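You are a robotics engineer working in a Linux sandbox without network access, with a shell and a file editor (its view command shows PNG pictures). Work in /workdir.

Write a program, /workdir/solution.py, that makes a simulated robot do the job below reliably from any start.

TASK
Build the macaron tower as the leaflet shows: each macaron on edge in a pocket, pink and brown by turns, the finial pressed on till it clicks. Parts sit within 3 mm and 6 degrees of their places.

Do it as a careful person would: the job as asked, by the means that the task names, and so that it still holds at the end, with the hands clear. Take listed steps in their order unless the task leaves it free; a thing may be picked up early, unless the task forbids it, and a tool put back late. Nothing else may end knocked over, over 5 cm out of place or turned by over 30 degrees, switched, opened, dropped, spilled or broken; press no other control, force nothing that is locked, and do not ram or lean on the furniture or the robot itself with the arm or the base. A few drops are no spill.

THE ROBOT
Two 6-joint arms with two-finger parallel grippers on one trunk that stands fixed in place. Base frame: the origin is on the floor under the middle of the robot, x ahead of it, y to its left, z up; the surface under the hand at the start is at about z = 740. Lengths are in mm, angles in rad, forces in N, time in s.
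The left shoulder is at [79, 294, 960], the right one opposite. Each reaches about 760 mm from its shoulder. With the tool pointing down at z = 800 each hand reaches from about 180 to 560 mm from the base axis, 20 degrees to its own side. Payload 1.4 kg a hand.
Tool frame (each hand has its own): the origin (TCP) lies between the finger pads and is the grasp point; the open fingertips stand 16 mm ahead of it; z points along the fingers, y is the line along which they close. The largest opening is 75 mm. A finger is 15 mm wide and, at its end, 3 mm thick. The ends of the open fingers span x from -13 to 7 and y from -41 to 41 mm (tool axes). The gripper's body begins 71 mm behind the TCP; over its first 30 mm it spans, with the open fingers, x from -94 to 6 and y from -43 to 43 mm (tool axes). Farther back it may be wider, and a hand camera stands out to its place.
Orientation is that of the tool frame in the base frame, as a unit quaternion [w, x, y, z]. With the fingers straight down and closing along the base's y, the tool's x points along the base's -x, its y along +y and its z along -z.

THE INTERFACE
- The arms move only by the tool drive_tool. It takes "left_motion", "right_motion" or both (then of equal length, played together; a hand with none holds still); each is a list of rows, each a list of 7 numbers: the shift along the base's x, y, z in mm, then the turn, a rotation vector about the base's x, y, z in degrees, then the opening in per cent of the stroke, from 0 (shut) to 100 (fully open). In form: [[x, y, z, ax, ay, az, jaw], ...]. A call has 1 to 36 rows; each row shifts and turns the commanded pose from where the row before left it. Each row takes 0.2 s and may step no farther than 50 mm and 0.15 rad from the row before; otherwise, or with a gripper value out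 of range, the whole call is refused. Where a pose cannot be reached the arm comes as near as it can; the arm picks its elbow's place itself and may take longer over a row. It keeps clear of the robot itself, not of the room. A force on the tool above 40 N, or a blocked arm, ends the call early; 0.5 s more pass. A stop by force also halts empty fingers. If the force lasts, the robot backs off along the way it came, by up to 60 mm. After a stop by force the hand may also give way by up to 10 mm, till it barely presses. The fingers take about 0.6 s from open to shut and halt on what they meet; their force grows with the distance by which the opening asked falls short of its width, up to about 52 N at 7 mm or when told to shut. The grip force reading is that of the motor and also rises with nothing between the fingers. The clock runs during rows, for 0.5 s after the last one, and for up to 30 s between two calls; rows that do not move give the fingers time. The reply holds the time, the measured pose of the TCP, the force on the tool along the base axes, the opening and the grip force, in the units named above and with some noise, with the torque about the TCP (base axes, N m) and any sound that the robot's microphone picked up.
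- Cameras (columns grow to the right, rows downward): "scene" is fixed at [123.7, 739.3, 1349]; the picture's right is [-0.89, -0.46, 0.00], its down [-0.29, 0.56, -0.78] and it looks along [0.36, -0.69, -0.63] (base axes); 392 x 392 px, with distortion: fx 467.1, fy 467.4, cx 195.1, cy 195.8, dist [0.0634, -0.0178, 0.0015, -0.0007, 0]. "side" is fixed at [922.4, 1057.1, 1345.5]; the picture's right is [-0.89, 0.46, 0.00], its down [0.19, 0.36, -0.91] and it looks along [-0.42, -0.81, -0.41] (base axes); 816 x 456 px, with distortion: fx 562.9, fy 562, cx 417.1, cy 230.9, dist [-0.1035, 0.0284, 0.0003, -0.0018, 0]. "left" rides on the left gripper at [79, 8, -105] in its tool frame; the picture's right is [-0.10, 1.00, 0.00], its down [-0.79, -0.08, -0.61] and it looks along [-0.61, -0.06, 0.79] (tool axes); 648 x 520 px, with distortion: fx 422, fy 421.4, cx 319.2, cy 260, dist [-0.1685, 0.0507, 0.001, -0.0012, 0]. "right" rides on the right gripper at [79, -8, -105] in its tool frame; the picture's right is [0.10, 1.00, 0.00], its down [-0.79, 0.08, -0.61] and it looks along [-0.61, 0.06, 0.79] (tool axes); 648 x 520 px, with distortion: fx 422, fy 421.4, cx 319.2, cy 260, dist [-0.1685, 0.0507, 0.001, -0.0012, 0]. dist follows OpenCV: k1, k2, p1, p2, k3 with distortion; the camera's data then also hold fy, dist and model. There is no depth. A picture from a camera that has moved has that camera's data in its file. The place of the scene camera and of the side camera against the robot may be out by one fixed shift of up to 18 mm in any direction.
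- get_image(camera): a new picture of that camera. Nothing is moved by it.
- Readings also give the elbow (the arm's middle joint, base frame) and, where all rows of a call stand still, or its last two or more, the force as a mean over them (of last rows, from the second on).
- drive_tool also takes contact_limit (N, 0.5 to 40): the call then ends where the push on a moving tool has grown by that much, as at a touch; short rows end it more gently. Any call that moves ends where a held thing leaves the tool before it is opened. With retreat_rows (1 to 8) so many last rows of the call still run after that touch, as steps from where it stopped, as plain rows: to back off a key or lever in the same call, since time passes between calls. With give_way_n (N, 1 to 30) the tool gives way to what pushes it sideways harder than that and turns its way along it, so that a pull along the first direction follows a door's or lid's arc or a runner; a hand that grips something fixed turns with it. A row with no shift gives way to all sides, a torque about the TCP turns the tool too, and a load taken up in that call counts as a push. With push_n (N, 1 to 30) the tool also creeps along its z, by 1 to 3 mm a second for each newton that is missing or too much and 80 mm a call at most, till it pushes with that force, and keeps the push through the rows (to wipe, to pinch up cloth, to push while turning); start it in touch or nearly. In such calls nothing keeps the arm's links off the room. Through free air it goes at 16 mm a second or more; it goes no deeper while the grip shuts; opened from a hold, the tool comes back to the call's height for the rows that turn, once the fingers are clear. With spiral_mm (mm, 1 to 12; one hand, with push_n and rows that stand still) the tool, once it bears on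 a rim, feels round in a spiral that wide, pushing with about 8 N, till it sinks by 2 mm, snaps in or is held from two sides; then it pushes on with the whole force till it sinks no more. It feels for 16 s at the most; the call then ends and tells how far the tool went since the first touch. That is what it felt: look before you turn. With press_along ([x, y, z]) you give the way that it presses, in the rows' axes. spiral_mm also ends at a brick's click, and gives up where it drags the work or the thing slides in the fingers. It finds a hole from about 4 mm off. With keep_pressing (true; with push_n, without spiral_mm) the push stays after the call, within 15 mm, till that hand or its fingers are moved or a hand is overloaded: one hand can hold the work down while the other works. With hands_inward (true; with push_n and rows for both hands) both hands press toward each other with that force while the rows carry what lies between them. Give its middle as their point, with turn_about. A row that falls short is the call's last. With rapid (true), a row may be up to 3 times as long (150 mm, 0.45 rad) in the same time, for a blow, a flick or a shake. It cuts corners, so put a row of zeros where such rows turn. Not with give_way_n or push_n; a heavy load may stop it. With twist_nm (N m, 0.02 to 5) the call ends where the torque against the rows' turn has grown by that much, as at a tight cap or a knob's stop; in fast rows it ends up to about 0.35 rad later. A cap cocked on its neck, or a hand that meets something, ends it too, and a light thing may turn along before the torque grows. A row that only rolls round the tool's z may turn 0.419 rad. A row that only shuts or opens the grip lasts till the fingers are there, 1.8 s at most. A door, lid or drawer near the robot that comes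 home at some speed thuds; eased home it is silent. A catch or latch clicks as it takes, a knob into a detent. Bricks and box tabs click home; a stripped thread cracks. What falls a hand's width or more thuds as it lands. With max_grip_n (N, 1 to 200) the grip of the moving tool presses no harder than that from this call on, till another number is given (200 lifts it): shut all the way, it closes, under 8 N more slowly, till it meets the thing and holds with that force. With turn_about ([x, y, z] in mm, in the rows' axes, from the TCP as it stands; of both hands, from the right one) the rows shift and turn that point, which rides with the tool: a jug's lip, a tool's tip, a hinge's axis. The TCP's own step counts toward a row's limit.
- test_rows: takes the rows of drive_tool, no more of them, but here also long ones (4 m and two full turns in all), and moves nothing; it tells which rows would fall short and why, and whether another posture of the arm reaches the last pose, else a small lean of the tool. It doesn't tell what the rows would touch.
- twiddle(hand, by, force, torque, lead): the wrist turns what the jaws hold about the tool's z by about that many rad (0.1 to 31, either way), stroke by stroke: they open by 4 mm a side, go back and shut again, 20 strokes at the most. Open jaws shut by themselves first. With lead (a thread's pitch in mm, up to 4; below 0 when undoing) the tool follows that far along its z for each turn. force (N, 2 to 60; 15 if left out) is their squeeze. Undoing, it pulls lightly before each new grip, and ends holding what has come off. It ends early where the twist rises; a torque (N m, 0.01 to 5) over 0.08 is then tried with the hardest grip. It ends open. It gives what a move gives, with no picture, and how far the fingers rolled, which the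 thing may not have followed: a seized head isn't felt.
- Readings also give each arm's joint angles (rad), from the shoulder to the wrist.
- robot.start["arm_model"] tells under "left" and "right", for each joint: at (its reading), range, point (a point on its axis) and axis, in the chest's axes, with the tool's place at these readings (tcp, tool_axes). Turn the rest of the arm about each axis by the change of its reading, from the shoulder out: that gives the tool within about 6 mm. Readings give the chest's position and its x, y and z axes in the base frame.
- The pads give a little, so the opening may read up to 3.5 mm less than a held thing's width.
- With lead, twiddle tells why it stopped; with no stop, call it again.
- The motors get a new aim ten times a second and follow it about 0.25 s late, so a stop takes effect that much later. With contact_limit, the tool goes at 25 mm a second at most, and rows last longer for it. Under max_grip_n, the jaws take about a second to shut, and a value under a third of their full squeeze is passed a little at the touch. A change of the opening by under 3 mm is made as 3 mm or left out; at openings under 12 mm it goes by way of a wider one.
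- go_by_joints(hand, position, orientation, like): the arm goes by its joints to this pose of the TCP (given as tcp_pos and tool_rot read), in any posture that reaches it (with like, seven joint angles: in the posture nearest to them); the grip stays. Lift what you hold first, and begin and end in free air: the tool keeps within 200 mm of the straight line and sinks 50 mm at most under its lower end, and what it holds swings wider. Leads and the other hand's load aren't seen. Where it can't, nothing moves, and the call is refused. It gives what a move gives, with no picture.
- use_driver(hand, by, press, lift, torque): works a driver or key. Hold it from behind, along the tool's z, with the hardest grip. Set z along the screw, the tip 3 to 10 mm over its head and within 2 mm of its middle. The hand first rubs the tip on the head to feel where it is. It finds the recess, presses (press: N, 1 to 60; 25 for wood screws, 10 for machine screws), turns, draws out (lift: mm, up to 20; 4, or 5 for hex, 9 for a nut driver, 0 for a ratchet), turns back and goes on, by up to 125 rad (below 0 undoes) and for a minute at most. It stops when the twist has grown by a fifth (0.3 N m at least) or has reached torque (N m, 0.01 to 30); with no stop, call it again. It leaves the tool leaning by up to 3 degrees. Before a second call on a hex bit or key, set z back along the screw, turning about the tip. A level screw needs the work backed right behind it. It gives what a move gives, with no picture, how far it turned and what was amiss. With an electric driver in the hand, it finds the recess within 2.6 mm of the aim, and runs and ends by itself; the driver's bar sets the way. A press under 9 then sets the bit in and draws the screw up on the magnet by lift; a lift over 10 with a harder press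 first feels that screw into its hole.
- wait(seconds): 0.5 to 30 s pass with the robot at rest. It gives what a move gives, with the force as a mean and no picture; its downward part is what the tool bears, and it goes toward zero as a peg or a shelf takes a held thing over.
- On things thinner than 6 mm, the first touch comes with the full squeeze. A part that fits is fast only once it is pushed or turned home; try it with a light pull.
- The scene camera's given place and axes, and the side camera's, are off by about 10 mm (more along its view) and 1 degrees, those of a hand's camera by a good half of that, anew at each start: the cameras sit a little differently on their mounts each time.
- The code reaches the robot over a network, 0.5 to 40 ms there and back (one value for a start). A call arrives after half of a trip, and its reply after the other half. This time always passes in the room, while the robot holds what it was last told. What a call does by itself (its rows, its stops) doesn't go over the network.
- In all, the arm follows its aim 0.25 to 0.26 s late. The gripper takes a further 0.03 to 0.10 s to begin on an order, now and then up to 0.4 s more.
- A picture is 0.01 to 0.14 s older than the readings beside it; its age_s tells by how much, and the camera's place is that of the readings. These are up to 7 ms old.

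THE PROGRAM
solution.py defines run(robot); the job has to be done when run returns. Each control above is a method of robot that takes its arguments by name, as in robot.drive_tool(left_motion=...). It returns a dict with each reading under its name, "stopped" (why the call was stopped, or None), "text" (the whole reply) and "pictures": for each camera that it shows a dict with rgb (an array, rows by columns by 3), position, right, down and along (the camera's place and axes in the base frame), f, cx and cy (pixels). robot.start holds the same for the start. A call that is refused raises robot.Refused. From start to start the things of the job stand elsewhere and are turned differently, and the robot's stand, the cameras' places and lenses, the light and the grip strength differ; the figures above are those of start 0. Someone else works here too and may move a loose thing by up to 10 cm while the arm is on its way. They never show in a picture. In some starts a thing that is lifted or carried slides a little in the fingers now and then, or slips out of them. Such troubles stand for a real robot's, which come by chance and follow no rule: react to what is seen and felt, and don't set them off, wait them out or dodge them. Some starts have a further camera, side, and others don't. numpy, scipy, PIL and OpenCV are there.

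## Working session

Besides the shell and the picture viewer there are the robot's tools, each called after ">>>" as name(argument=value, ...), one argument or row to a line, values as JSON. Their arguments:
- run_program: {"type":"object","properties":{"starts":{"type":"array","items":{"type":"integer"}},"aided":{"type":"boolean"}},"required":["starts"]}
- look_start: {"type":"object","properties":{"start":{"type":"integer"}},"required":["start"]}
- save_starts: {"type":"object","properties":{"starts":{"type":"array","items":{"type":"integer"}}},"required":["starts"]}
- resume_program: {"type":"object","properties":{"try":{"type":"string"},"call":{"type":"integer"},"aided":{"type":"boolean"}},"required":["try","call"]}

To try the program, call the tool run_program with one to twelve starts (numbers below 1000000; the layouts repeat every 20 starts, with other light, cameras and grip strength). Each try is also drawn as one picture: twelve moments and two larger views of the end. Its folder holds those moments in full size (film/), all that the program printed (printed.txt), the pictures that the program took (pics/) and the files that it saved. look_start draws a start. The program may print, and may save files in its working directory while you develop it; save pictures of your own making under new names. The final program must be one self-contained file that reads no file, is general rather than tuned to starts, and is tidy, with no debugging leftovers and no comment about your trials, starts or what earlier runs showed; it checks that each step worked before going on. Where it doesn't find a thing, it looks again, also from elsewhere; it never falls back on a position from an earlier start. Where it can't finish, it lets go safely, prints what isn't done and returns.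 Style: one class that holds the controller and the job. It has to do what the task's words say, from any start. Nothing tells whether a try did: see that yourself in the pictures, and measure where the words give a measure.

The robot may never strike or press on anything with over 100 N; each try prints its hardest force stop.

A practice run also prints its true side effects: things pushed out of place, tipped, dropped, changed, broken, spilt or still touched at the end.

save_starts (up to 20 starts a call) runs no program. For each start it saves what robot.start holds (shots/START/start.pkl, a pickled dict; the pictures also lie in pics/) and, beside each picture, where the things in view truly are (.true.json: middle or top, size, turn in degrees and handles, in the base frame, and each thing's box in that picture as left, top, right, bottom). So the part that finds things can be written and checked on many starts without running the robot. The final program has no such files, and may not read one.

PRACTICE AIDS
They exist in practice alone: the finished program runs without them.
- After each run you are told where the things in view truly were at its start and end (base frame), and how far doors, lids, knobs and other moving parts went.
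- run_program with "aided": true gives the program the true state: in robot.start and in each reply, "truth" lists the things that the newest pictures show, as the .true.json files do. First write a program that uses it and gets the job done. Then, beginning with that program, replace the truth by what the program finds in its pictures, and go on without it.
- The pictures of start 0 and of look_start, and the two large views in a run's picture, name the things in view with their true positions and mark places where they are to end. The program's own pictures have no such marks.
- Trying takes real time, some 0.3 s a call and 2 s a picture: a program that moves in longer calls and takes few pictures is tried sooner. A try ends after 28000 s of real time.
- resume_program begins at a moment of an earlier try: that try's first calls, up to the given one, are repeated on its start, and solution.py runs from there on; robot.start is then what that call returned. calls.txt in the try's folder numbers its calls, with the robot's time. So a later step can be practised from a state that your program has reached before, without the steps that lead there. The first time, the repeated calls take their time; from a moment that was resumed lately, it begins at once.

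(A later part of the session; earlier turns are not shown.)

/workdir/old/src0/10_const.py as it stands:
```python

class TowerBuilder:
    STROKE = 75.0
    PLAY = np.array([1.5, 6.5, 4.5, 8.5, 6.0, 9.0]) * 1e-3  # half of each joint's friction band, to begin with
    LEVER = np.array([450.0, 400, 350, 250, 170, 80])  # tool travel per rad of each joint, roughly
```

```bash
cd /workdir && ls && wc -l src/*.py
```

```text
an5.py
an6.py
core.py
dbg.py
dev.py
e5.py
e6.py
ed.py
fit2.py
fit4.py
kin.py
lay.py
lg.sh
lib0.py
m.py
mk.sh
off.py
old
pics
pl.py
runs
shots
solution.py
src
start0
t1.py
t10.py
t11.py
t12.py
t13.py
t14.py
t15.py
t16.py
t17.py
t2.py
t3.py
t4.py
t5.py
t6.py
t7.py
t8.py
t9.py
v
vis0.py
  125 src/00_head.py
   39 src/10_const.py
   92 src/20_arm.py
  112 src/30_move.py
  251 src/40_see.py
   42 src/45_outline.py
   84 src/50_find.py
  100 src/60_calib.py
   59 src/70_plan.py
   33 src/75_handle.py
  937 total
```

```bash
cd /workdir && cat src/00_head.py src/10_const.py src/20_arm.py src/30_move.py
```

```text
"""Builds the macaron tower of the leaflet with two soft arms and their hand cameras.

Lengths are in mm, angles in rad and poses are 4 x 4 matrices. Every part is a body of
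revolution about its own z axis. The joint readings only bring a hand near its work: each
grasp and each placing is steered by fitting the known shapes to that hand's pictures.
"""
import itertools
from types import SimpleNamespace

import cv2
import numpy as np
from numpy.linalg import inv, norm
from scipy.optimize import least_squares

X, Y, Z = np.eye(3)
DEG = np.pi / 180


def record(**fields):
    """A bundle of fields that equals only itself."""
    return SimpleNamespace(identity=object(), **fields)


def frame(turn=(0, 0, 0), place=(0, 0, 0)):
    """A pose from a rotation vector (or matrix) and a position."""
    pose = np.eye(4)
    turn = np.asarray(turn, float)
    pose[:3, :3] = turn if turn.ndim == 2 else cv2.Rodrigues(turn)[0]
    pose[:3, 3] = place
    return pose


def shift(*place):
    return frame(place=np.ravel(place))


def gap(a, b):
    """Shift and turn, along the outer axes, that lead from pose a to pose b."""
    return np.r_[b[:3, 3] - a[:3, 3], cv2.Rodrigues(b[:3, :3] @ a[:3, :3].T)[0].ravel()]


def moved(pose, step):
    """The pose after such a shift and turn."""
    return frame(frame(step[3:])[:3, :3] @ pose[:3, :3], pose[:3, 3] + step[:3])


def apply(pose, points):
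    return np.asarray(points, float) @ pose[:3, :3].T + pose[:3, 3]


def unit(v):
    return v / (norm(v, axis=-1, keepdims=True) + 1e-12)


def heading(v):
    return np.arctan2(v[1], v[0])


def wrap(angle, period=2 * np.pi):
    return (angle + period / 2) % period - period / 2


def pointing(place, yaw=0.0, lean=0.0, roll=0.0):
    """Tool pose with the fingers down and tipped by lean toward yaw; unrolled, its camera trails behind."""
    return shift(place) @ frame(yaw * Z) @ frame((np.pi - lean) * Y) @ frame(-roll * Z)


def lying(place, yaw):
    """Pose of a body whose axis is level and points along yaw."""
    return shift(place) @ frame(yaw * Z) @ frame(np.pi / 2 * Y)


def levelled(pose):
    """The same body, spun about its axis so that its y axis is level."""
    return pose @ frame(np.arctan2(-pose[2, 1], -pose[2, 0]) * Z)


def aligned(pose, goal):
    """The body at the goal's place and along the goal's axis, either way round, turned as little as can be."""
    axis = goal[:3, 2] * np.sign(goal[:3, 2] @ pose[:3, 2])
    normal = np.cross(pose[:3, 2], axis)
    return moved(pose, np.r_[goal[:3, 3] - pose[:3, 3], unit(normal) * np.arctan2(norm(normal), pose[:3, 2] @ axis)])


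def blur(image, sigma):
    return cv2.GaussianBlur(image, (0, 0), sigma)


def sample(image, pixels):
    """Image values between the pixels."""
    at = np.clip(pixels, -9, 9999).astype(np.float32).reshape(-1, pixels.shape[-2], 2)
    values = cv2.remap(image, at, None, cv2.INTER_LINEAR, borderMode=cv2.BORDER_REPLICATE)
    return values.reshape(pixels.shape[:-1] + image.shape[2:])


def solid(*profile):
    """A convex body of revolution from its (radius, height) corners, listed upward."""
    corners = np.array([(0, profile[0][1]), *profile, (0, profile[-1][1])], float)
    sides = np.diff(corners, axis=0)
    normals = unit(sides @ [[0, -1], [1, 0]])
    ring = np.exp(2j * np.pi * np.arange(48) / 48)
    skin = np.array([(r * at.real, r * at.imag, z) for r, z in profile for at in ring])
    return record(normals=normals, offsets=(normals * corners[:-1]).sum(1), skin=skin,
                           size=norm(corners, axis=1).max())


def post(radius, low, high):
    return solid((radius, low), (radius, high))


def ball(radius, height):
    return solid(*[(radius * np.cos(a), height + radius * np.sin(a)) for a in np.linspace(-1.45, 1.45, 13)])


def fixture(name, place, *bodies):
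    """Something that is only in the way."""
    return record(name=name, colour=None, pose=shift(place), parts=bodies, solids=bodies)


def barrier(name, edge, toward, *profiles):
    """A straight obstacle, as the side of a huge round one; each profile lists (overhang, height) corners."""
    huge = 1e6
    return fixture(name, edge - huge * toward, *[solid(*[(huge + out, z) for out, z in corners]) for corners in profiles])


class TowerBuilder:
    STROKE, HOVER = 75.0, 42.0  # the widest opening; how far over its work a hand arrives
    LEVER = np.array([450.0, 320, 210, 150, 255, 256])  # how much a rad of each joint counts as travel

    # The tiers, measured from the top of their plates. Pockets lie on a ring, the first one along x.
    TIERS = {"large tier": dict(pockets=8, ring=76.0, rim=98.0, base=26.0),
             "medium tier": dict(pockets=6, ring=56.0, rim=77.0, base=4.0),
             "small tier": dict(pockets=3, ring=38.0, rim=59.0, base=4.0)}
    POCKET, WALL, WALL_TOP = (12.2, 19.4), 2.5, 9.0  # inner half sizes along and across the ring's radius
    COLUMN, COLUMN_TOP, PEG_TOP = 11.0, 51.0, 65.0
    RADIUS, THICK, TRAY_FLOOR = 20.5, 22.0, 4.0  # of a macaron, and where it stands in its tray
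    KNOB, FINIAL = 12.0, 39.0  # the radius and the length of the finial
    SPACING = 1.2  # between the points at which an outline is looked for
    COUNTS = {"pink": 4, "brown": 4, "green": 6, "yellow": 3, "gold": 1}
    HUES = {"pink": 16 * DEG, "brown": 41 * DEG, "gold": 70 * DEG, "yellow": 78 * DEG, "green": 112 * DEG}

    # A finger's cross sections: tool z, x of its far edge, thickness. Its near side is flat.
    FINGER = np.array([(16, -3.5, 1.0), (-16.8, -29.2, 6.7), (-45, -51.3, 18.2), (-60, -80, 22.5)])
    FINGER_SIDE = 6.0

    def __init__(self, robot):
        self.robot = robot
        self.reply = robot.start
        self.random = np.random.default_rng(0)
        self.table = 740.0
        self.left, self.right = self.arms = [self.make_arm(hand) for hand in ("left", "right")]
        self.tiers = [self.make_tier(name) for name in self.TIERS]
        self.parts, self.tower, self.trays, self.sightings = [], [], [], []
        chest = robot.start["chest position"][2]
        self.trunk = [barrier("crossbar", 160 * X, X, [(0, chest - 157), (0, chest - 87)])]
        self.trunk += [fixture("shoulder", arm.base, post(48, -46, 90)) for arm in self.arms]
        self.room = []

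    @property
    def things(self):
        """All that is known to stand around."""
        known = self.tiers + self.parts + self.trays + self.trunk + self.room
        return [thing for thing in known if thing.pose is not None and thing not in (self.left.held, self.right.held)]

    # ---------------------------------------------------------------- arm model

    def make_arm(self, hand):
        """The arm's chain, laid out at the posture where its forearm and tool point straight ahead."""
        start = self.robot.start
        model, used = start["arm_model"][hand], [0, 1, 3, 4, 5, 6]
        chest = np.array(start["chest position"])
        at, axes = np.array(model["at"])[used], unit(np.array(model["axis"])[used])
        points = np.array(model["point"])[used] + chest
        zero = np.array([0, 0, np.pi / 2, 0, np.pi / 2, 0])
        turned, pivots, signs = np.eye(4), [], []
        for point, axis, angle, along in zip(points, axes, zero - at, (Z, Y, Y, Y, Z, X)):
            pivots.append(apply(turned, point))
            signs.append(np.sign(turned[:3, :3] @ axis @ along))
            turned = turned @ shift(point) @ frame(axis * angle) @ shift(-point)
        pivots.append(apply(turned, np.array(model["tcp"]) + chest))
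        pivots[4] = pivots[5] = np.array([pivots[4][0], pivots[4][1], pivots[5][2]])
        arm = record(name=hand, side=1 if hand == "left" else -1, base=pivots[0], zero=zero,
                              links=np.diff(pivots, axis=0) * [1, 0, 1], signs=np.array(signs),
                              limits=np.array(model["range"])[used], errors=np.zeros(16), held=None, grasp=None,
                              jaw=self.STROKE, width=start[hand + "_width"])
        arm.q = self.solve(arm, self.read_pose(arm, start))
        arm.mount = inv(self.read_pose(arm, start)) @ self.camera_pose(start["pictures"][hand])
        arm.eye, arm.optics = arm.mount.copy(), self.optics(start["pictures"][hand])
        return arm

    @staticmethod
    def read_pose(arm, reply):
        w, *v = reply[arm.name + "_tool_rot"]
        return frame(2 * np.arctan2(norm(v), w) * unit(np.array(v)), reply[arm.name + "_tcp_pos"])

    @staticmethod
    def camera_pose(picture):
        u, _, v = np.linalg.svd(np.array([picture["right"], picture["down"], picture["along"]]).T)
        return frame(u @ v, picture["position"])

    @staticmethod
    def chain(arm, q):
        """Tool pose, joint axes and joint places of the ideal arm at the joint angles q."""
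        turn, place, axes, places = np.eye(3), arm.base, [], []
        for axis, sign, angle, link in zip((Z, Y, Y, Y, Z, X), arm.signs, q - arm.zero, arm.links):
            axes.append(turn @ axis * sign)
            places.append(place)
            turn = turn @ cv2.Rodrigues(axis * sign * angle)[0]
            place = place + turn @ link
        return frame(turn @ np.array([[0, 0, 1], [0, 1, 0], [-1, 0, 0]]), place), np.array(axes), np.array(places)

    @staticmethod
    def solve(arm, tool):
        """Joint angles of the ideal arm for a tool pose; beyond its reach the elbow is straight."""
        turn = tool[:3, :3] @ np.array([[0, 0, -1], [0, 1, 0], [1, 0, 0]])
        wrist = tool[:3, 3] - turn @ arm.links[5] - arm.base
        yaw = heading(wrist)
        c, s = np.cos(yaw), np.sin(yaw)
        rest = np.array([[c, s, 0], [-s, c, 0], [0, 0, 1]]) @ turn
        pitch = np.arctan2(-rest[2, 0], rest[0, 0])
        offset, upper, fore, last = arm.links[:4, 0] - 1j * arm.links[:4, 2]
        span = np.hypot(*wrist[:2]) - 1j * wrist[2] - offset - last * np.exp(1j * pitch)
        bend = (abs(span) ** 2 - abs(upper) ** 2 - abs(fore) ** 2) / (2 * abs(upper) * abs(fore))
        elbow = np.arccos(min(max(bend, -1), 1)) - np.angle(fore / upper)
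        shoulder = np.angle(span) - np.angle(upper + fore * np.exp(1j * elbow))
        angles = [yaw, wrap(shoulder), elbow, wrap(pitch - shoulder - elbow), np.arcsin(min(max(rest[1, 0], -1), 1)),
                  np.arctan2(-rest[1, 2], rest[1, 1])]
        return arm.zero + arm.signs * angles

    @staticmethod
    def slack(arm, q):
        """How far the joints are from their limits, and the elbow from being straight."""
        return min((q - arm.limits[:, 0]).min(), (arm.limits[:, 1] - q).min(), (q[2] - 0.55) / 2)

    def weight_torques(self, arm, q):
        """Roughly what gravity asks of the four joints that sag, in N m, beyond a middling posture."""
        tool, axes, places = self.chain(arm, q)
        masses = np.array([1.3, 1.0, 0.5, 0.9])
        middles = np.array([places[1:3].mean(0), places[2:4].mean(0), places[4], apply(tool, (-35, 0, -100))])
        levers = [masses[first:] @ (middles[first:] - places[joint]) for first, joint in ((0, 1), (1, 2), (2, 3), (3, 4))]
        return np.array([axis[1] * lever[0] - axis[0] * lever[1] for axis, lever in zip(axes[1:], levers)]) / 102 - [8.5, 4.5, 0, 0]

    def misreading(self, arm, q, errors):
        """True minus read joint angles: an offset for each joint, and the sag under gravity."""
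        return errors[:6] + np.r_[0, errors[6:10] * self.weight_torques(arm, q), 0]

    def hand_at(self, arm, q=None, errors=None):
        """Where the fingers truly are at these readings."""
        q, errors = arm.q if q is None else q, arm.errors if errors is None else errors
        return self.chain(arm, q + self.misreading(arm, q, errors))[0] @ frame(errors[13:], errors[10:13])

    def readings_for(self, arm, hand):
        """The readings at which the fingers truly are at this pose."""
        true = self.solve(arm, hand @ inv(frame(arm.errors[13:], arm.errors[10:13])))
        return true - self.misreading(arm, true - arm.errors[:6], arm.errors)

    # ---------------------------------------------------------------- motion

    def drive(self, arm, steps, jaw=None, **options):
        """Sends the steps as rows, cut to length; a stop that no option asked for is an error."""
        arm.jaw = arm.jaw if jaw is None else float(np.clip(jaw, 0, self.STROKE))
        rows = []
        for step in np.array(steps, float):
            parts = int(max(norm(step[:3]) / 48, norm(step[3:]) / 0.145)) + 1
            rows += [[*(step[:3] / parts).tolist(), *(step[3:] / parts / DEG).tolist(), arm.jaw / self.STROKE * 100]] * parts
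        for first in range(0, len(rows), 36):
            self.reply = self.robot.drive_tool(**{arm.name + "_motion": rows[first:first + 36]}, **options)
            arm.q, arm.width = self.solve(arm, self.read_pose(arm, self.reply)), self.reply[arm.name + "_width"]
            if self.reply["stopped"] and not {"contact_limit", "push_n"} & set(options):
                raise RuntimeError(f"the {arm.name} arm was stopped: {self.reply['stopped']}")

    def follow(self, arm, path, pace=36.0, rest=2, **options):
        """Runs through these readings from where the arm is, easing in and out; pace is in mm a row."""
        path = np.array([arm.q, *path])
        lengths = np.r_[0, np.cumsum(norm(np.diff(path, axis=0) * self.LEVER, axis=1) + 1e-6)]
        count = int(lengths[-1] / pace) + 3
        speeds = np.minimum(np.minimum(np.arange(1, count + 1), np.arange(count, 0, -1)), 3)
        marks = np.r_[0, np.cumsum(speeds)] / speeds.sum() * lengths[-1]
        poses = [self.chain(arm, q)[0] for q in np.array([np.interp(marks, lengths, angles) for angles in path.T]).T]
        self.drive(arm, [gap(a, b) for a, b in zip(poses, poses[1:])] + [np.zeros(6)] * rest, **options)

    def straight(self, arm, start, goal):
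        """Readings along the straight line between two poses of the hand."""
        step = gap(start, goal)
        count = int(norm(step[:3]) / 12 + norm(step[3:]) / 0.1) + 1
        return [self.readings_for(arm, moved(start, step * at / count)) for at in range(1, count + 1)]

    def approach(self, arm, goal, heights, **options):
        """Brings the hand to these heights above the goal; each call also mends part of the error left so far."""
        last = self.hand_at(arm)[2, 3] - goal[2, 3]
        for height in heights:
            was, aim = (self.chain(arm, self.readings_for(arm, shift(up * Z) @ goal))[0] for up in (last, height))
            error = gap(self.chain(arm, arm.q)[0], was)
            gains = np.interp(norm(error[:3]), (1, 3), (0.6, 0.95)), np.interp(norm(error[3:]), (0.01, 0.03), (0.3, 0.9))
            step = gap(was, aim) + error * np.repeat(gains, 3)
            count = 2 + int(norm(step[:3]) / 9 + norm(step[3:]) / 0.06)
            self.drive(arm, [step / count] * count + [np.zeros(6)] * (count > 2), **options)
            last = height

    def hand_points(self, arm, width):
        """Points on the fingers, the gripper's body and the camera with its stalk."""
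        body = np.mgrid[-94:7:12.5, -48:49:12, -92:-66:25].reshape(3, -1).T
        motor = [(-44 + 32 * np.cos(a), 32 * np.sin(a), z) for a in np.arange(0, 6.2, 0.52) for z in (-130, -170, -210)]
        camera = apply(arm.mount, np.mgrid[-13:14:13, -13:14:13, -38:-11:13].reshape(3, -1).T)
        stalk = np.linspace((-10, 0, -119), (80, 0, -119), 8)
        return np.vstack([self.finger_points(width, np.linspace(16, -66, 16)), body, motor, camera, stalk])

    def clearance(self, arm, postures, points, ignore=()):
        """How near these points of the hand, and the wrist, come to the table and the things in each posture."""
        clouds, around = [], 38 * np.vstack([np.eye(3), -np.eye(3)])
        for q in postures:
            _, axes, places = self.chain(arm, q + self.misreading(arm, q, arm.errors))
            clouds.append(np.vstack([apply(self.hand_at(arm, q), points), places[4] - 70 * axes[4] + around, places[3] + around]))
        clouds, other = np.array(clouds), self.other(arm)
        nearest = clouds[..., 2] - self.table
        resting = fixture("other hand", self.hand_at(other)[:3] @ (-20, 0, 0, 1), post(20, -16, 0), post(85, 20, 300))
        for thing in self.things + [resting]:
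            if thing not in ignore:
                near = norm(clouds - thing.pose[:3, 3], axis=-1) < max(body.size for body in thing.solids) + 30
                if near.any():
                    nearest[near] = np.minimum(nearest[near], self.distance(clouds[near], [thing]))
        return nearest.min(1)

    def travel(self, arm, goal, rise=0.0, **options):
        """Goes straight up by rise and then to a pose, lifting the arm at its shoulder to clear all things."""
        hand, end = self.hand_at(arm), self.readings_for(arm, goal)
        lead = self.straight(arm, hand, shift(rise * Z) @ hand) if rise else []
        lead = list(itertools.takewhile(lambda q: self.slack(arm, q) > 0, lead))
        begin, points = lead[-1] if lead else arm.q, self.hand_points(arm, max(arm.width, options.get("jaw", 0)))
        if arm.held:
            points = np.vstack([points] + [apply(arm.grasp, body.skin[::3]) for body in arm.held.solids])
        at = np.linspace(0, 1, 25)[:, None]
        across, arch = np.clip(1.4 * at - 0.2, 0, 1), np.minimum(1, 4 * np.minimum(at, 1 - at))
        detours, best = itertools.product(np.arange(0, 0.75, 0.07), (0, 0.2, 0.4), (0, 0.25)), None
        for lift, draw, swing in sorted(detours, key=sum):
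            path = begin + (end - begin) * (across if lift else at) + arch * [arm.side * swing, -lift - draw, draw, 0.6 * lift, 0, 0]
            path[1:-1] = np.clip(path[1:-1], arm.limits[:, 0] + 0.03, arm.limits[:, 1] - 0.03)
            room = self.clearance(arm, path, points)
            spare = (room - np.minimum(20, np.minimum(room[0] + 60 * at, room[-1] + 60 * (1 - at)).ravel() - 2)).min()
            if not best or spare > best[0] + 1:
                best = spare, path
            if best[0] > -1:
                break
        if best[0] < -14:
            raise RuntimeError(f"the {arm.name} arm has no free way")
        self.follow(arm, [*lead, *best[1][1:]], **options)

    def azimuth(self, arm, point):
        return heading(point - arm.base)

    def above(self, arm, yaw, reach, height, lean=0.0, roll=0.0):
        """A pose of the hand over the table, told from its own shoulder; yaw and roll count outward."""
        place = np.r_[arm.base[:2] + reach * np.array([np.cos(yaw), np.sin(yaw * arm.side)]), self.table + height]
        return pointing(place, yaw * arm.side, lean, roll * arm.side)

    def park(self, arm):
        """Folds the arm away, as far out to its own side as the room allows."""
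        points = self.hand_points(arm, arm.width)
        for yaw in (0.9, 0.7, 0.5, 0.3, 0.0) if self.room else (0.0,):
            hand = self.above(arm, yaw, 165, 240)
            if self.clearance(arm, [self.readings_for(arm, hand)], points)[0] > 15:
                break
        if norm(gap(self.hand_at(arm), hand)[:3]) > 30:
            self.travel(arm, hand, rest=0)

    def other(self, arm):
        return self.left if arm is self.right else self.right
```

```bash
cd /workdir && cat src/40_see.py src/45_outline.py
```

```text
    # ---------------------------------------------------------------- pictures

    def look(self, arm):
        """A new picture from the hand's camera; its pose also gives the most exact joint angles."""
        picture = self.robot.get_image(camera=arm.name)["pictures"][arm.name]
        arm.q = self.solve(arm, self.camera_pose(picture) @ inv(arm.mount))
        return self.make_view(arm, picture)

    @staticmethod
    def optics(picture):
        return dict(focal=np.array([picture["f"], picture.get("fy", picture["f"])]), shape=picture["rgb"].shape[:2],
                    centre=np.array([picture["cx"], picture["cy"]]), lens=np.array(picture.get("dist", np.zeros(5)), float))

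    def make_view(self, arm, picture):
        rgb = blur(picture["rgb"].astype(np.float32), 0.7)
        coarse = np.log(rgb[::4, ::4].reshape(-1, 3) + 4)
        cast = coarse - coarse.mean(1, keepdims=True)
        plain = (np.abs(cast).max(1) < 0.16) & (coarse.mean(1) > np.percentile(coarse.mean(1), 40)) & (coarse.max(1) < 5.5)
        red, green, blue = np.moveaxis(rgb * np.exp(-np.median(cast[plain], axis=0)).astype(np.float32), 2, 0)
        grey = (red + green + blue) / 3
        return SimpleNamespace(**vars(self.foresee(arm, self.hand_at(arm), arm.width)), q=arm.q.copy(), masks={}, shades={},
                               grey=grey, light=np.log(grey + 8),
                               tint=np.dstack([(red - green) * 0.7071, (red + green - 2 * blue) * 0.4082]))

    def foresee(self, arm, hand, width):
        """Where the camera is at this pose of the hand, and which of its pixels the gripper leaves free."""
        view = record(arm=arm, width=width, pose=arm.eye, **arm.optics)
        hidden = np.zeros(view.shape, np.uint8)
        hidden[int(0.8 * len(hidden)):] = 1
        for finger in np.split(self.project(view, self.finger_points(width, np.linspace(16, -46, 14))), 2):
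            pixels = finger.reshape(14, -1, 2).round().astype(np.int32)
            for slab in zip(pixels, pixels[1:]):
                cv2.fillConvexPoly(hidden, cv2.convexHull(np.vstack(slab)), 1)
        view.free = (1 - cv2.dilate(hidden, np.ones((9, 9), np.uint8))).astype(np.float32)
        view.free[:4] = view.free[:, :4] = view.free[:, -4:] = 0
        view.pose = hand @ arm.eye
        return view

    def renew(self, view):
        """The same picture, placed by the latest calibration."""
        vars(view).update(vars(self.foresee(view.arm, self.hand_at(view.arm, view.q), view.width)), masks={})
        return view

    @staticmethod
    def from_hand(view):
        """The same picture, with the hand's frame in place of the room's."""
        return SimpleNamespace(**{**vars(view), "pose": view.arm.eye})

    @staticmethod
    def project(view, points):
        seen = (points - view.pose[:3, 3]) @ view.pose[:3, :3]
        flat = np.clip(seen[..., :2] / np.maximum(seen[..., 2:], 1), -3, 3)
        k1, k2, p1, p2, k3 = view.lens
        x, y, r = flat[..., 0], flat[..., 1], (flat ** 2).sum(-1)
        radial = 1 + r * (k1 + r * (k2 + r * k3))
        bent = [x * radial + 2 * p1 * x * y + p2 * (r + 2 * x * x), y * radial + p1 * (r + 2 * y * y) + 2 * p2 * x * y]
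        return np.stack(bent, -1) * view.focal + view.centre

    @staticmethod
    def point_at(view, pixel, height):
        """Where the ray through a pixel is at this height."""
        matrix = np.c_[np.diag(view.focal), view.centre].tolist() + [[0, 0, 1]]
        flat = cv2.undistortPoints(np.array([[pixel]], float), np.array(matrix), view.lens).ravel()
        ray = view.pose[:3, :3] @ np.r_[flat, 1]
        return view.pose[:3, 3] + ray * (height - view.pose[2, 3]) / min(ray[2], -0.05)

    def shade(self, view, colour):
        """How much of this colour each pixel has, from 0 for greys and other hues to about 1."""
        if colour not in view.shades:
            hue = self.HUES[colour]
            along, across = (view.tint @ np.float32([np.cos(a), np.sin(a)]) for a in (hue, hue + np.pi / 2))
            strength = np.maximum(along - 1.5 * np.maximum(np.abs(blur(across, 1)) - 0.15 * along, 0), 0)
            view.shades[colour] = strength / (np.maximum(cv2.dilate(strength, np.ones((7, 7))), 0.25 * blur(view.grey, 3)) + 1)
        return view.shades[colour]

    def mask(self, view, colour):
        """The pixels of this colour."""
        if colour not in view.masks:
            a, b = np.moveaxis(blur(view.tint, 0.8), 2, 0)
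            strong = np.hypot(a, b) > 0.17 * (view.grey + 8) + 1.5
            view.masks[colour] = strong & (np.abs(wrap(np.arctan2(b, a) - self.HUES[colour])) < 14 * DEG) & (view.free > 0)
        return view.masks[colour]

    def blobs(self, view, colour, height):
        """Pixel, place at this height and seen area in square mm of each patch of this colour."""
        scale = view.focal[0] / max(view.pose[2, 3] - height, 100)
        brush = cv2.getStructuringElement(cv2.MORPH_ELLIPSE, (2 * int(2.5 * scale) + 1,) * 2)
        whole = cv2.morphologyEx(self.mask(view, colour).astype(np.uint8), cv2.MORPH_CLOSE, brush)
        _, _, stats, pixels = cv2.connectedComponentsWithStats(whole)
        for count, pixel in zip(stats[1:, cv2.CC_STAT_AREA], pixels[1:]):
            if count >= 25:
                place = self.point_at(view, pixel, height)
                yield pixel, place, count * (norm(place - view.pose[:3, 3]) / view.focal[0]) ** 2

    # ---------------------------------------------------------------- fitting shapes to pictures

    def snap(self, view, image, edges, reach, strong, ridge=0.0):
        """Finds each edge in the image within reach pixels: a rise toward its bright side, or a bright ridge."""
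        points, along, bright = edges
        pixels = self.project(view, points)
        normals = unit(self.project(view, points + 0.2 * along) - pixels) @ [[0, 1], [-1, 0]]
        spread = ((self.project(view, points + 0.2 * bright) - pixels) * normals).sum(1) / 0.2
        normals *= np.sign(spread)[:, None]
        half = np.maximum(np.abs(spread) * ridge, 2)[:, None] if ridge else 0.9
        steps = np.arange(-np.ceil(2 * reach) - 1, np.ceil(2 * reach) + 2) / 2
        sideways = normals @ [[0, 1.5], [-1.5, 0]]
        low, middle, high = (sum(sample(image, (pixels + side * sideways)[:, None] + (steps + out * half)[..., None]
                                        * normals[:, None]) for side in (-1, 0, 1)) / 3 for out in (-1, 0, 1))
        if image.ndim == 3:
            contrast = unit(high[:, -3:].sum(1) - low[:, :3].sum(1))[:, None]
            low, high = (low * contrast).sum(2), (high * contrast).sum(2)
        rise = middle - np.maximum(low, high) + (2 * middle - low - high) / 4 if ridge else high - low
        before, here, after = rise[:, :-2], rise[:, 1:-1], rise[:, 2:]
        merit = np.where((here > before) & (here >= after), np.minimum(here, 3 * strong), 0)
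        merit *= 1 - 0.6 * (steps[1:-1] / steps[-1]) ** 2
        best = np.arange(len(points)), merit.argmax(1)
        bend = np.minimum(before[best] - 2 * here[best] + after[best], -1e-9)
        offsets = steps[1:-1][best[1]] + np.clip((before[best] - after[best]) / bend / 4, -0.5, 0.5)
        weights = np.where(merit[best] > strong / 5, np.minimum(here[best] / strong, 1), 0)
        return record(view=view, points=points, pixels=pixels + offsets[:, None] * normals, normals=normals,
                               weights=weights)

    def adjust(self, pose, matches, expected, doubt, tolerance):
        """Moves the pose so that its edges meet the matches; gives it with its support and its information."""
        own = [apply(inv(pose), match.points) for match in matches]
        weights = np.concatenate([match.weights for match in matches])

        def misses(at):
            return np.concatenate([((self.project(match.view, apply(at, points)) - match.pixels) * match.normals).sum(1)
                                   for match, points in zip(matches, own)])

        miss = misses(pose)
        slopes = np.stack([(misses(moved(pose, step)) - miss) * 1e4 for step in np.eye(6) * 1e-4], 1)
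        for _ in range(3):
            trust = weights / (tolerance * (1 + (miss / tolerance) ** 2)) ** 2
            information = slopes.T @ (slopes * trust[:, None])
            pull = gap(pose, expected) / doubt ** 2 - slopes.T @ (trust * miss)
            pose = moved(pose, np.linalg.solve(information + np.diag(doubt ** -2.0), pull))
            miss = misses(pose)
        return pose, (weights * (np.abs(miss) < max(tolerance, 1.2))).sum(), information

    def pocket_edges(self, tier, lines):
        """Points, directions and bright sides of lines on top of the pockets' walls: (inset, side) each."""
        half = np.array(self.POCKET)
        edges = []
        for (inset, side), sign, (across, along, count) in itertools.product(lines, (-1, 1), ((X, Y, 7), (Y, X, 4))):
            for at in np.linspace(-1, 1, count) * (half @ along[:2] - 3.5):
                place = tier.ring * X + self.WALL_TOP * Z + sign * (half @ across[:2] + inset) * across + at * along
                edges.append((place, along, sign * side * across))
        turns = [frame(2 * np.pi * k / tier.pockets * Z)[:3, :3] for k in range(tier.pockets)]
        return np.concatenate([np.array(edges) @ turn.T for turn in turns]).transpose(1, 0, 2)

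    def make_part(self, colour, pose=None):
        """A macaron of this colour or, if it is gold, the finial with its ball at the upper end."""
        if colour == "gold":
            end = self.FINIAL / 2
            return record(name="finial", colour=colour, pose=pose, solids=[post(self.KNOB, -end, end)],
                                   parts=[post(self.KNOB, -end, self.KNOB - end), ball(self.KNOB, end - self.KNOB)])
        shell = [(19.2, 2.0), (20.2, 2.7), (self.RADIUS, 3.6)]
        shell += [(self.RADIUS * np.cos(a) ** 0.75, 5.2 + 6.07 * np.sin(a) ** 0.75) for a in np.linspace(0, 1.45, 8)]
        return record(name=colour + " macaron", colour=colour, pose=pose, home=None,
                      solids=[post(self.RADIUS, -self.THICK / 2, self.THICK / 2)],
                      parts=[solid(*shell), solid(*[(r, -z) for r, z in reversed(shell)]), post(19.2, -2, 2)])

    def make_tier(self, name):
        tier = record(name=name, pose=None, colour=None, **self.TIERS[name])
        tier.parts = [post(tier.rim, -tier.base, 0), post(self.COLUMN, 0, self.COLUMN_TOP), post(6, 0, self.PEG_TOP)]
        tier.solids = tier.parts + [post(tier.rim, 0, self.WALL_TOP)]
        tier.ridges = self.pocket_edges(tier, [(self.WALL / 2, 1)])
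        out = np.array([(np.cos(a), np.sin(a), 0) for a in np.arange(0, 2 * np.pi, 7 / tier.rim)])
        tier.edges = np.hstack([self.pocket_edges(tier, [(0, 1), (self.WALL, -1)]), [out * tier.rim, np.cross(Z, out), -out]])
        return tier

    @staticmethod
    def distance(points, things, bodies="solids"):
        """How far each point is, at the least, from these things; below zero inside them."""
        nearest = np.full(points.shape[:-1], 999.0)
        for thing in things:
            own = apply(inv(thing.pose), points)
            flat = np.stack([np.hypot(own[..., 0], own[..., 1]), own[..., 2]], -1)
            for body in getattr(thing, bodies):
                nearest = np.minimum(nearest, (flat @ body.normals.T - body.offsets).max(-1))
        return nearest

    def in_sight(self, view, points, others, margin=1.5):
        """Which of the points neither the gripper nor one of these things hides."""
        rays = points[:, None] + unit(view.pose[:3, 3] - points)[:, None] * np.arange(4, 124, 3.5)[:, None]
        free = sample(view.free, self.project(view, points)) > 0.99
        near = [thing for thing in others if self.distance(points[::4], [thing], "parts").min() < 120]
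        free[free] = self.distance(rays[free], near, "parts").min(1) > margin
        return free

    def fit_tier(self, tier, views, start, doubt, reach, others=()):
        """The tier's pose near start: first by its walls as bright ridges, then by their edges and its rim."""
        pose, doubt = start, np.array(doubt, float)
        others = [*others, record(pose=start, parts=tier.parts[1:])]
        stages = [(tier.ridges, far, 0.9 * self.WALL) for far in (9, 6, 4, 2.5) if far <= max(reach, 2.5)]
        share, support, information = 0.0, 0.0, np.zeros((6, 6))
        for (points, along, bright), far, ridge in stages + [(tier.edges, 1.1, 0), (tier.edges, 0.9, 0)]:
            matches, others[-1].pose = [], pose
            edges = np.array([apply(pose, points), along @ pose[:3, :3].T, bright @ pose[:3, :3].T])
            for view in views:
                scale = view.focal[0] / norm(pose[:3, 3] - view.pose[:3, 3])
                seen = self.in_sight(view, edges[0], others)
                if seen.sum() > 5:
                    matches.append(self.snap(view, view.light, edges[:, seen], far * scale, 0.08 if ridge else 0.05, ridge))
            if not matches:
                break
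            pose, agreeing, information = self.adjust(pose, matches, start, doubt, max(0.3 * far * scale, 0.7))
            if ridge:
                support, share = agreeing, agreeing / sum(len(match.points) for match in matches)
        return record(pose=pose, support=support, share=share, view=views[0], good=share > 0.72 and support > 25,
                      information=information)

    def finger_points(self, width, levels):
        """Points on both fingers' cross sections at these levels along the tool."""
        far, thick = (np.interp(-levels, -self.FINGER[:, 0], column) for column in self.FINGER.T[1:])
        return np.array([(x, side * (width / 2 + y), z) for side in (-1, 1) for z, back, deep in zip(levels, far, thick)
                         for x in np.linspace(back, self.FINGER_SIDE, 5) for y in (0, deep)])

    def finger_edges(self, width):
        """The open fingers' outlines as the hand's camera sees them."""
        (tip, far, thin), (knee, back, thick), (root, _, thickest), _ = self.FINGER
        edges = []
        for side in (-1, 1):
            near, inner = self.FINGER_SIDE, side * width / 2
            corners = np.array([(near, inner + side * thickest, root), (near, inner + side * thick, knee),
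                                (near, inner + side * thin, tip), (near, inner, tip), (far, inner, tip), (back, inner, knee)])
            for a, b, count, bright in zip(corners, corners[1:], (8, 10, 2, 4, 10), (side * Y, side * Y, Z, Z, -X)):
                edges += [(a + (b - a) * at, unit(b - a), bright) for at in np.linspace(0, 1, count + 2)[1:-1]]
        return np.array(edges).transpose(1, 0, 2)

    def find_fingers(self, arm, views):
        """Finds where the camera sits against the fingers, from pictures of the open hand."""
        view = self.from_hand(views[0])
        light = np.mean([view.light for view in views], axis=0)
        points, along, bright = edges = self.finger_edges(arm.width)
        normals, soft = self.snap(view, light, edges, 1, 0.1).normals, blur(light, 2)
        shifts = np.mgrid[-18:19:1.5, -18:19:1.5, -24:25:2].reshape(3, -1).T @ arm.eye[:3, :3].T
        pixels = self.project(view, points + shifts[:, None])
        rise = sample(soft, pixels + 2.5 * normals) - sample(soft, pixels - 2.5 * normals)
        pose = shift(shifts[np.clip(rise, -0.3, 0.3).sum(1).argmax()])
        grey = np.mean([view.grey / view.grey.mean() for view in views], axis=0)
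        for reach in (6, 4, 3, 2):
            match = self.snap(view, grey, (apply(pose, points), along, bright), reach, 0.08)
            pose, support, _ = self.adjust(pose, [match], np.eye(4), np.repeat([8, 0.01], 3), reach / 3)
        if support < len(points) / 3:
            raise RuntimeError(f"the {arm.name} camera doesn't show its fingers")
        arm.eye = inv(pose) @ arm.eye
        return support

    def outline(self, view, thing, pose):
        """Points, directions and inner sides along the thing's outline, as it would be seen at this pose."""
        hulls, edges = [], []
        spacing = self.SPACING * view.focal[0] / norm(pose[:3, 3] - view.pose[:3, 3])
        for body in thing.parts:
            skin = apply(pose, body.skin)
            pixels = self.project(view, skin).astype(np.float32)
            order = cv2.convexHull(pixels, returnPoints=False).ravel()
            ring = np.r_[order, order[0]]
            lengths = np.r_[0, np.cumsum(norm(np.diff(pixels[ring], axis=0), axis=1))] + 1e-6 * np.arange(len(ring))
            marks = np.linspace(0, lengths[-1], int(min(lengths[-1] / spacing, 150)) + 3, endpoint=False)
            before, points, after = (np.array([np.interp((marks + step) % lengths[-1], lengths, axis) for axis in skin[ring].T]).T
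                                     for step in (-1, 0, 1))
            hulls.append(pixels[order])
            edges.append(np.array([points, unit(after - before), unit(points.mean(0) - points)]))
        for k, edge in enumerate(edges):
            pixels = self.project(view, edge[0]).tolist()
            edges[k] = edge[:, [all(cv2.pointPolygonTest(hull, at, True) < -1.5 for hull in hulls[:k] + hulls[k + 1:]) for at in pixels]]
        return np.hstack(edges)

    def fit_outline(self, thing, views, start, doubt, reach, others=()):
        """The pose near start at which the thing's outline meets the edge of its colour, and then the sharp edge there."""
        pose, doubt = start, np.array(doubt, float)
        support = share = inside = 0.0
        stages = [(far, False) for far in (9, 6, 4, 2.5) if far <= max(reach, 2.5)] + [(1.2, True), (0.8, True)]
        for far, fine in stages:
            matches = []
            for view in views:
                scale, shade = view.focal[0] / norm(pose[:3, 3] - view.pose[:3, 3]), self.shade(view, thing.colour)
                edges = self.outline(view, thing, pose)
                edges = edges[:, self.in_sight(view, edges[0], others)] if edges.size else edges
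                if edges.shape[1] > 5:
                    image = np.dstack([view.tint, 0.6 * view.grey]) / 35 if fine else shade
                    matches.append(self.snap(view, image, edges, far * scale, 0.1))
                    inside = (sample(shade, self.project(view, edges[0] + 5 * edges[2])) > 0.3).mean()
            if not matches:
                break
            pose, support, _ = self.adjust(pose, matches, start, doubt, max(0.3 * far * scale, 0.7))
            share = support / sum(len(match.points) for match in matches)
        return record(pose=pose, support=support, share=share, view=views[0], inside=inside,
                      good=share > 0.65 and support > 22 and inside > 0.5)
```

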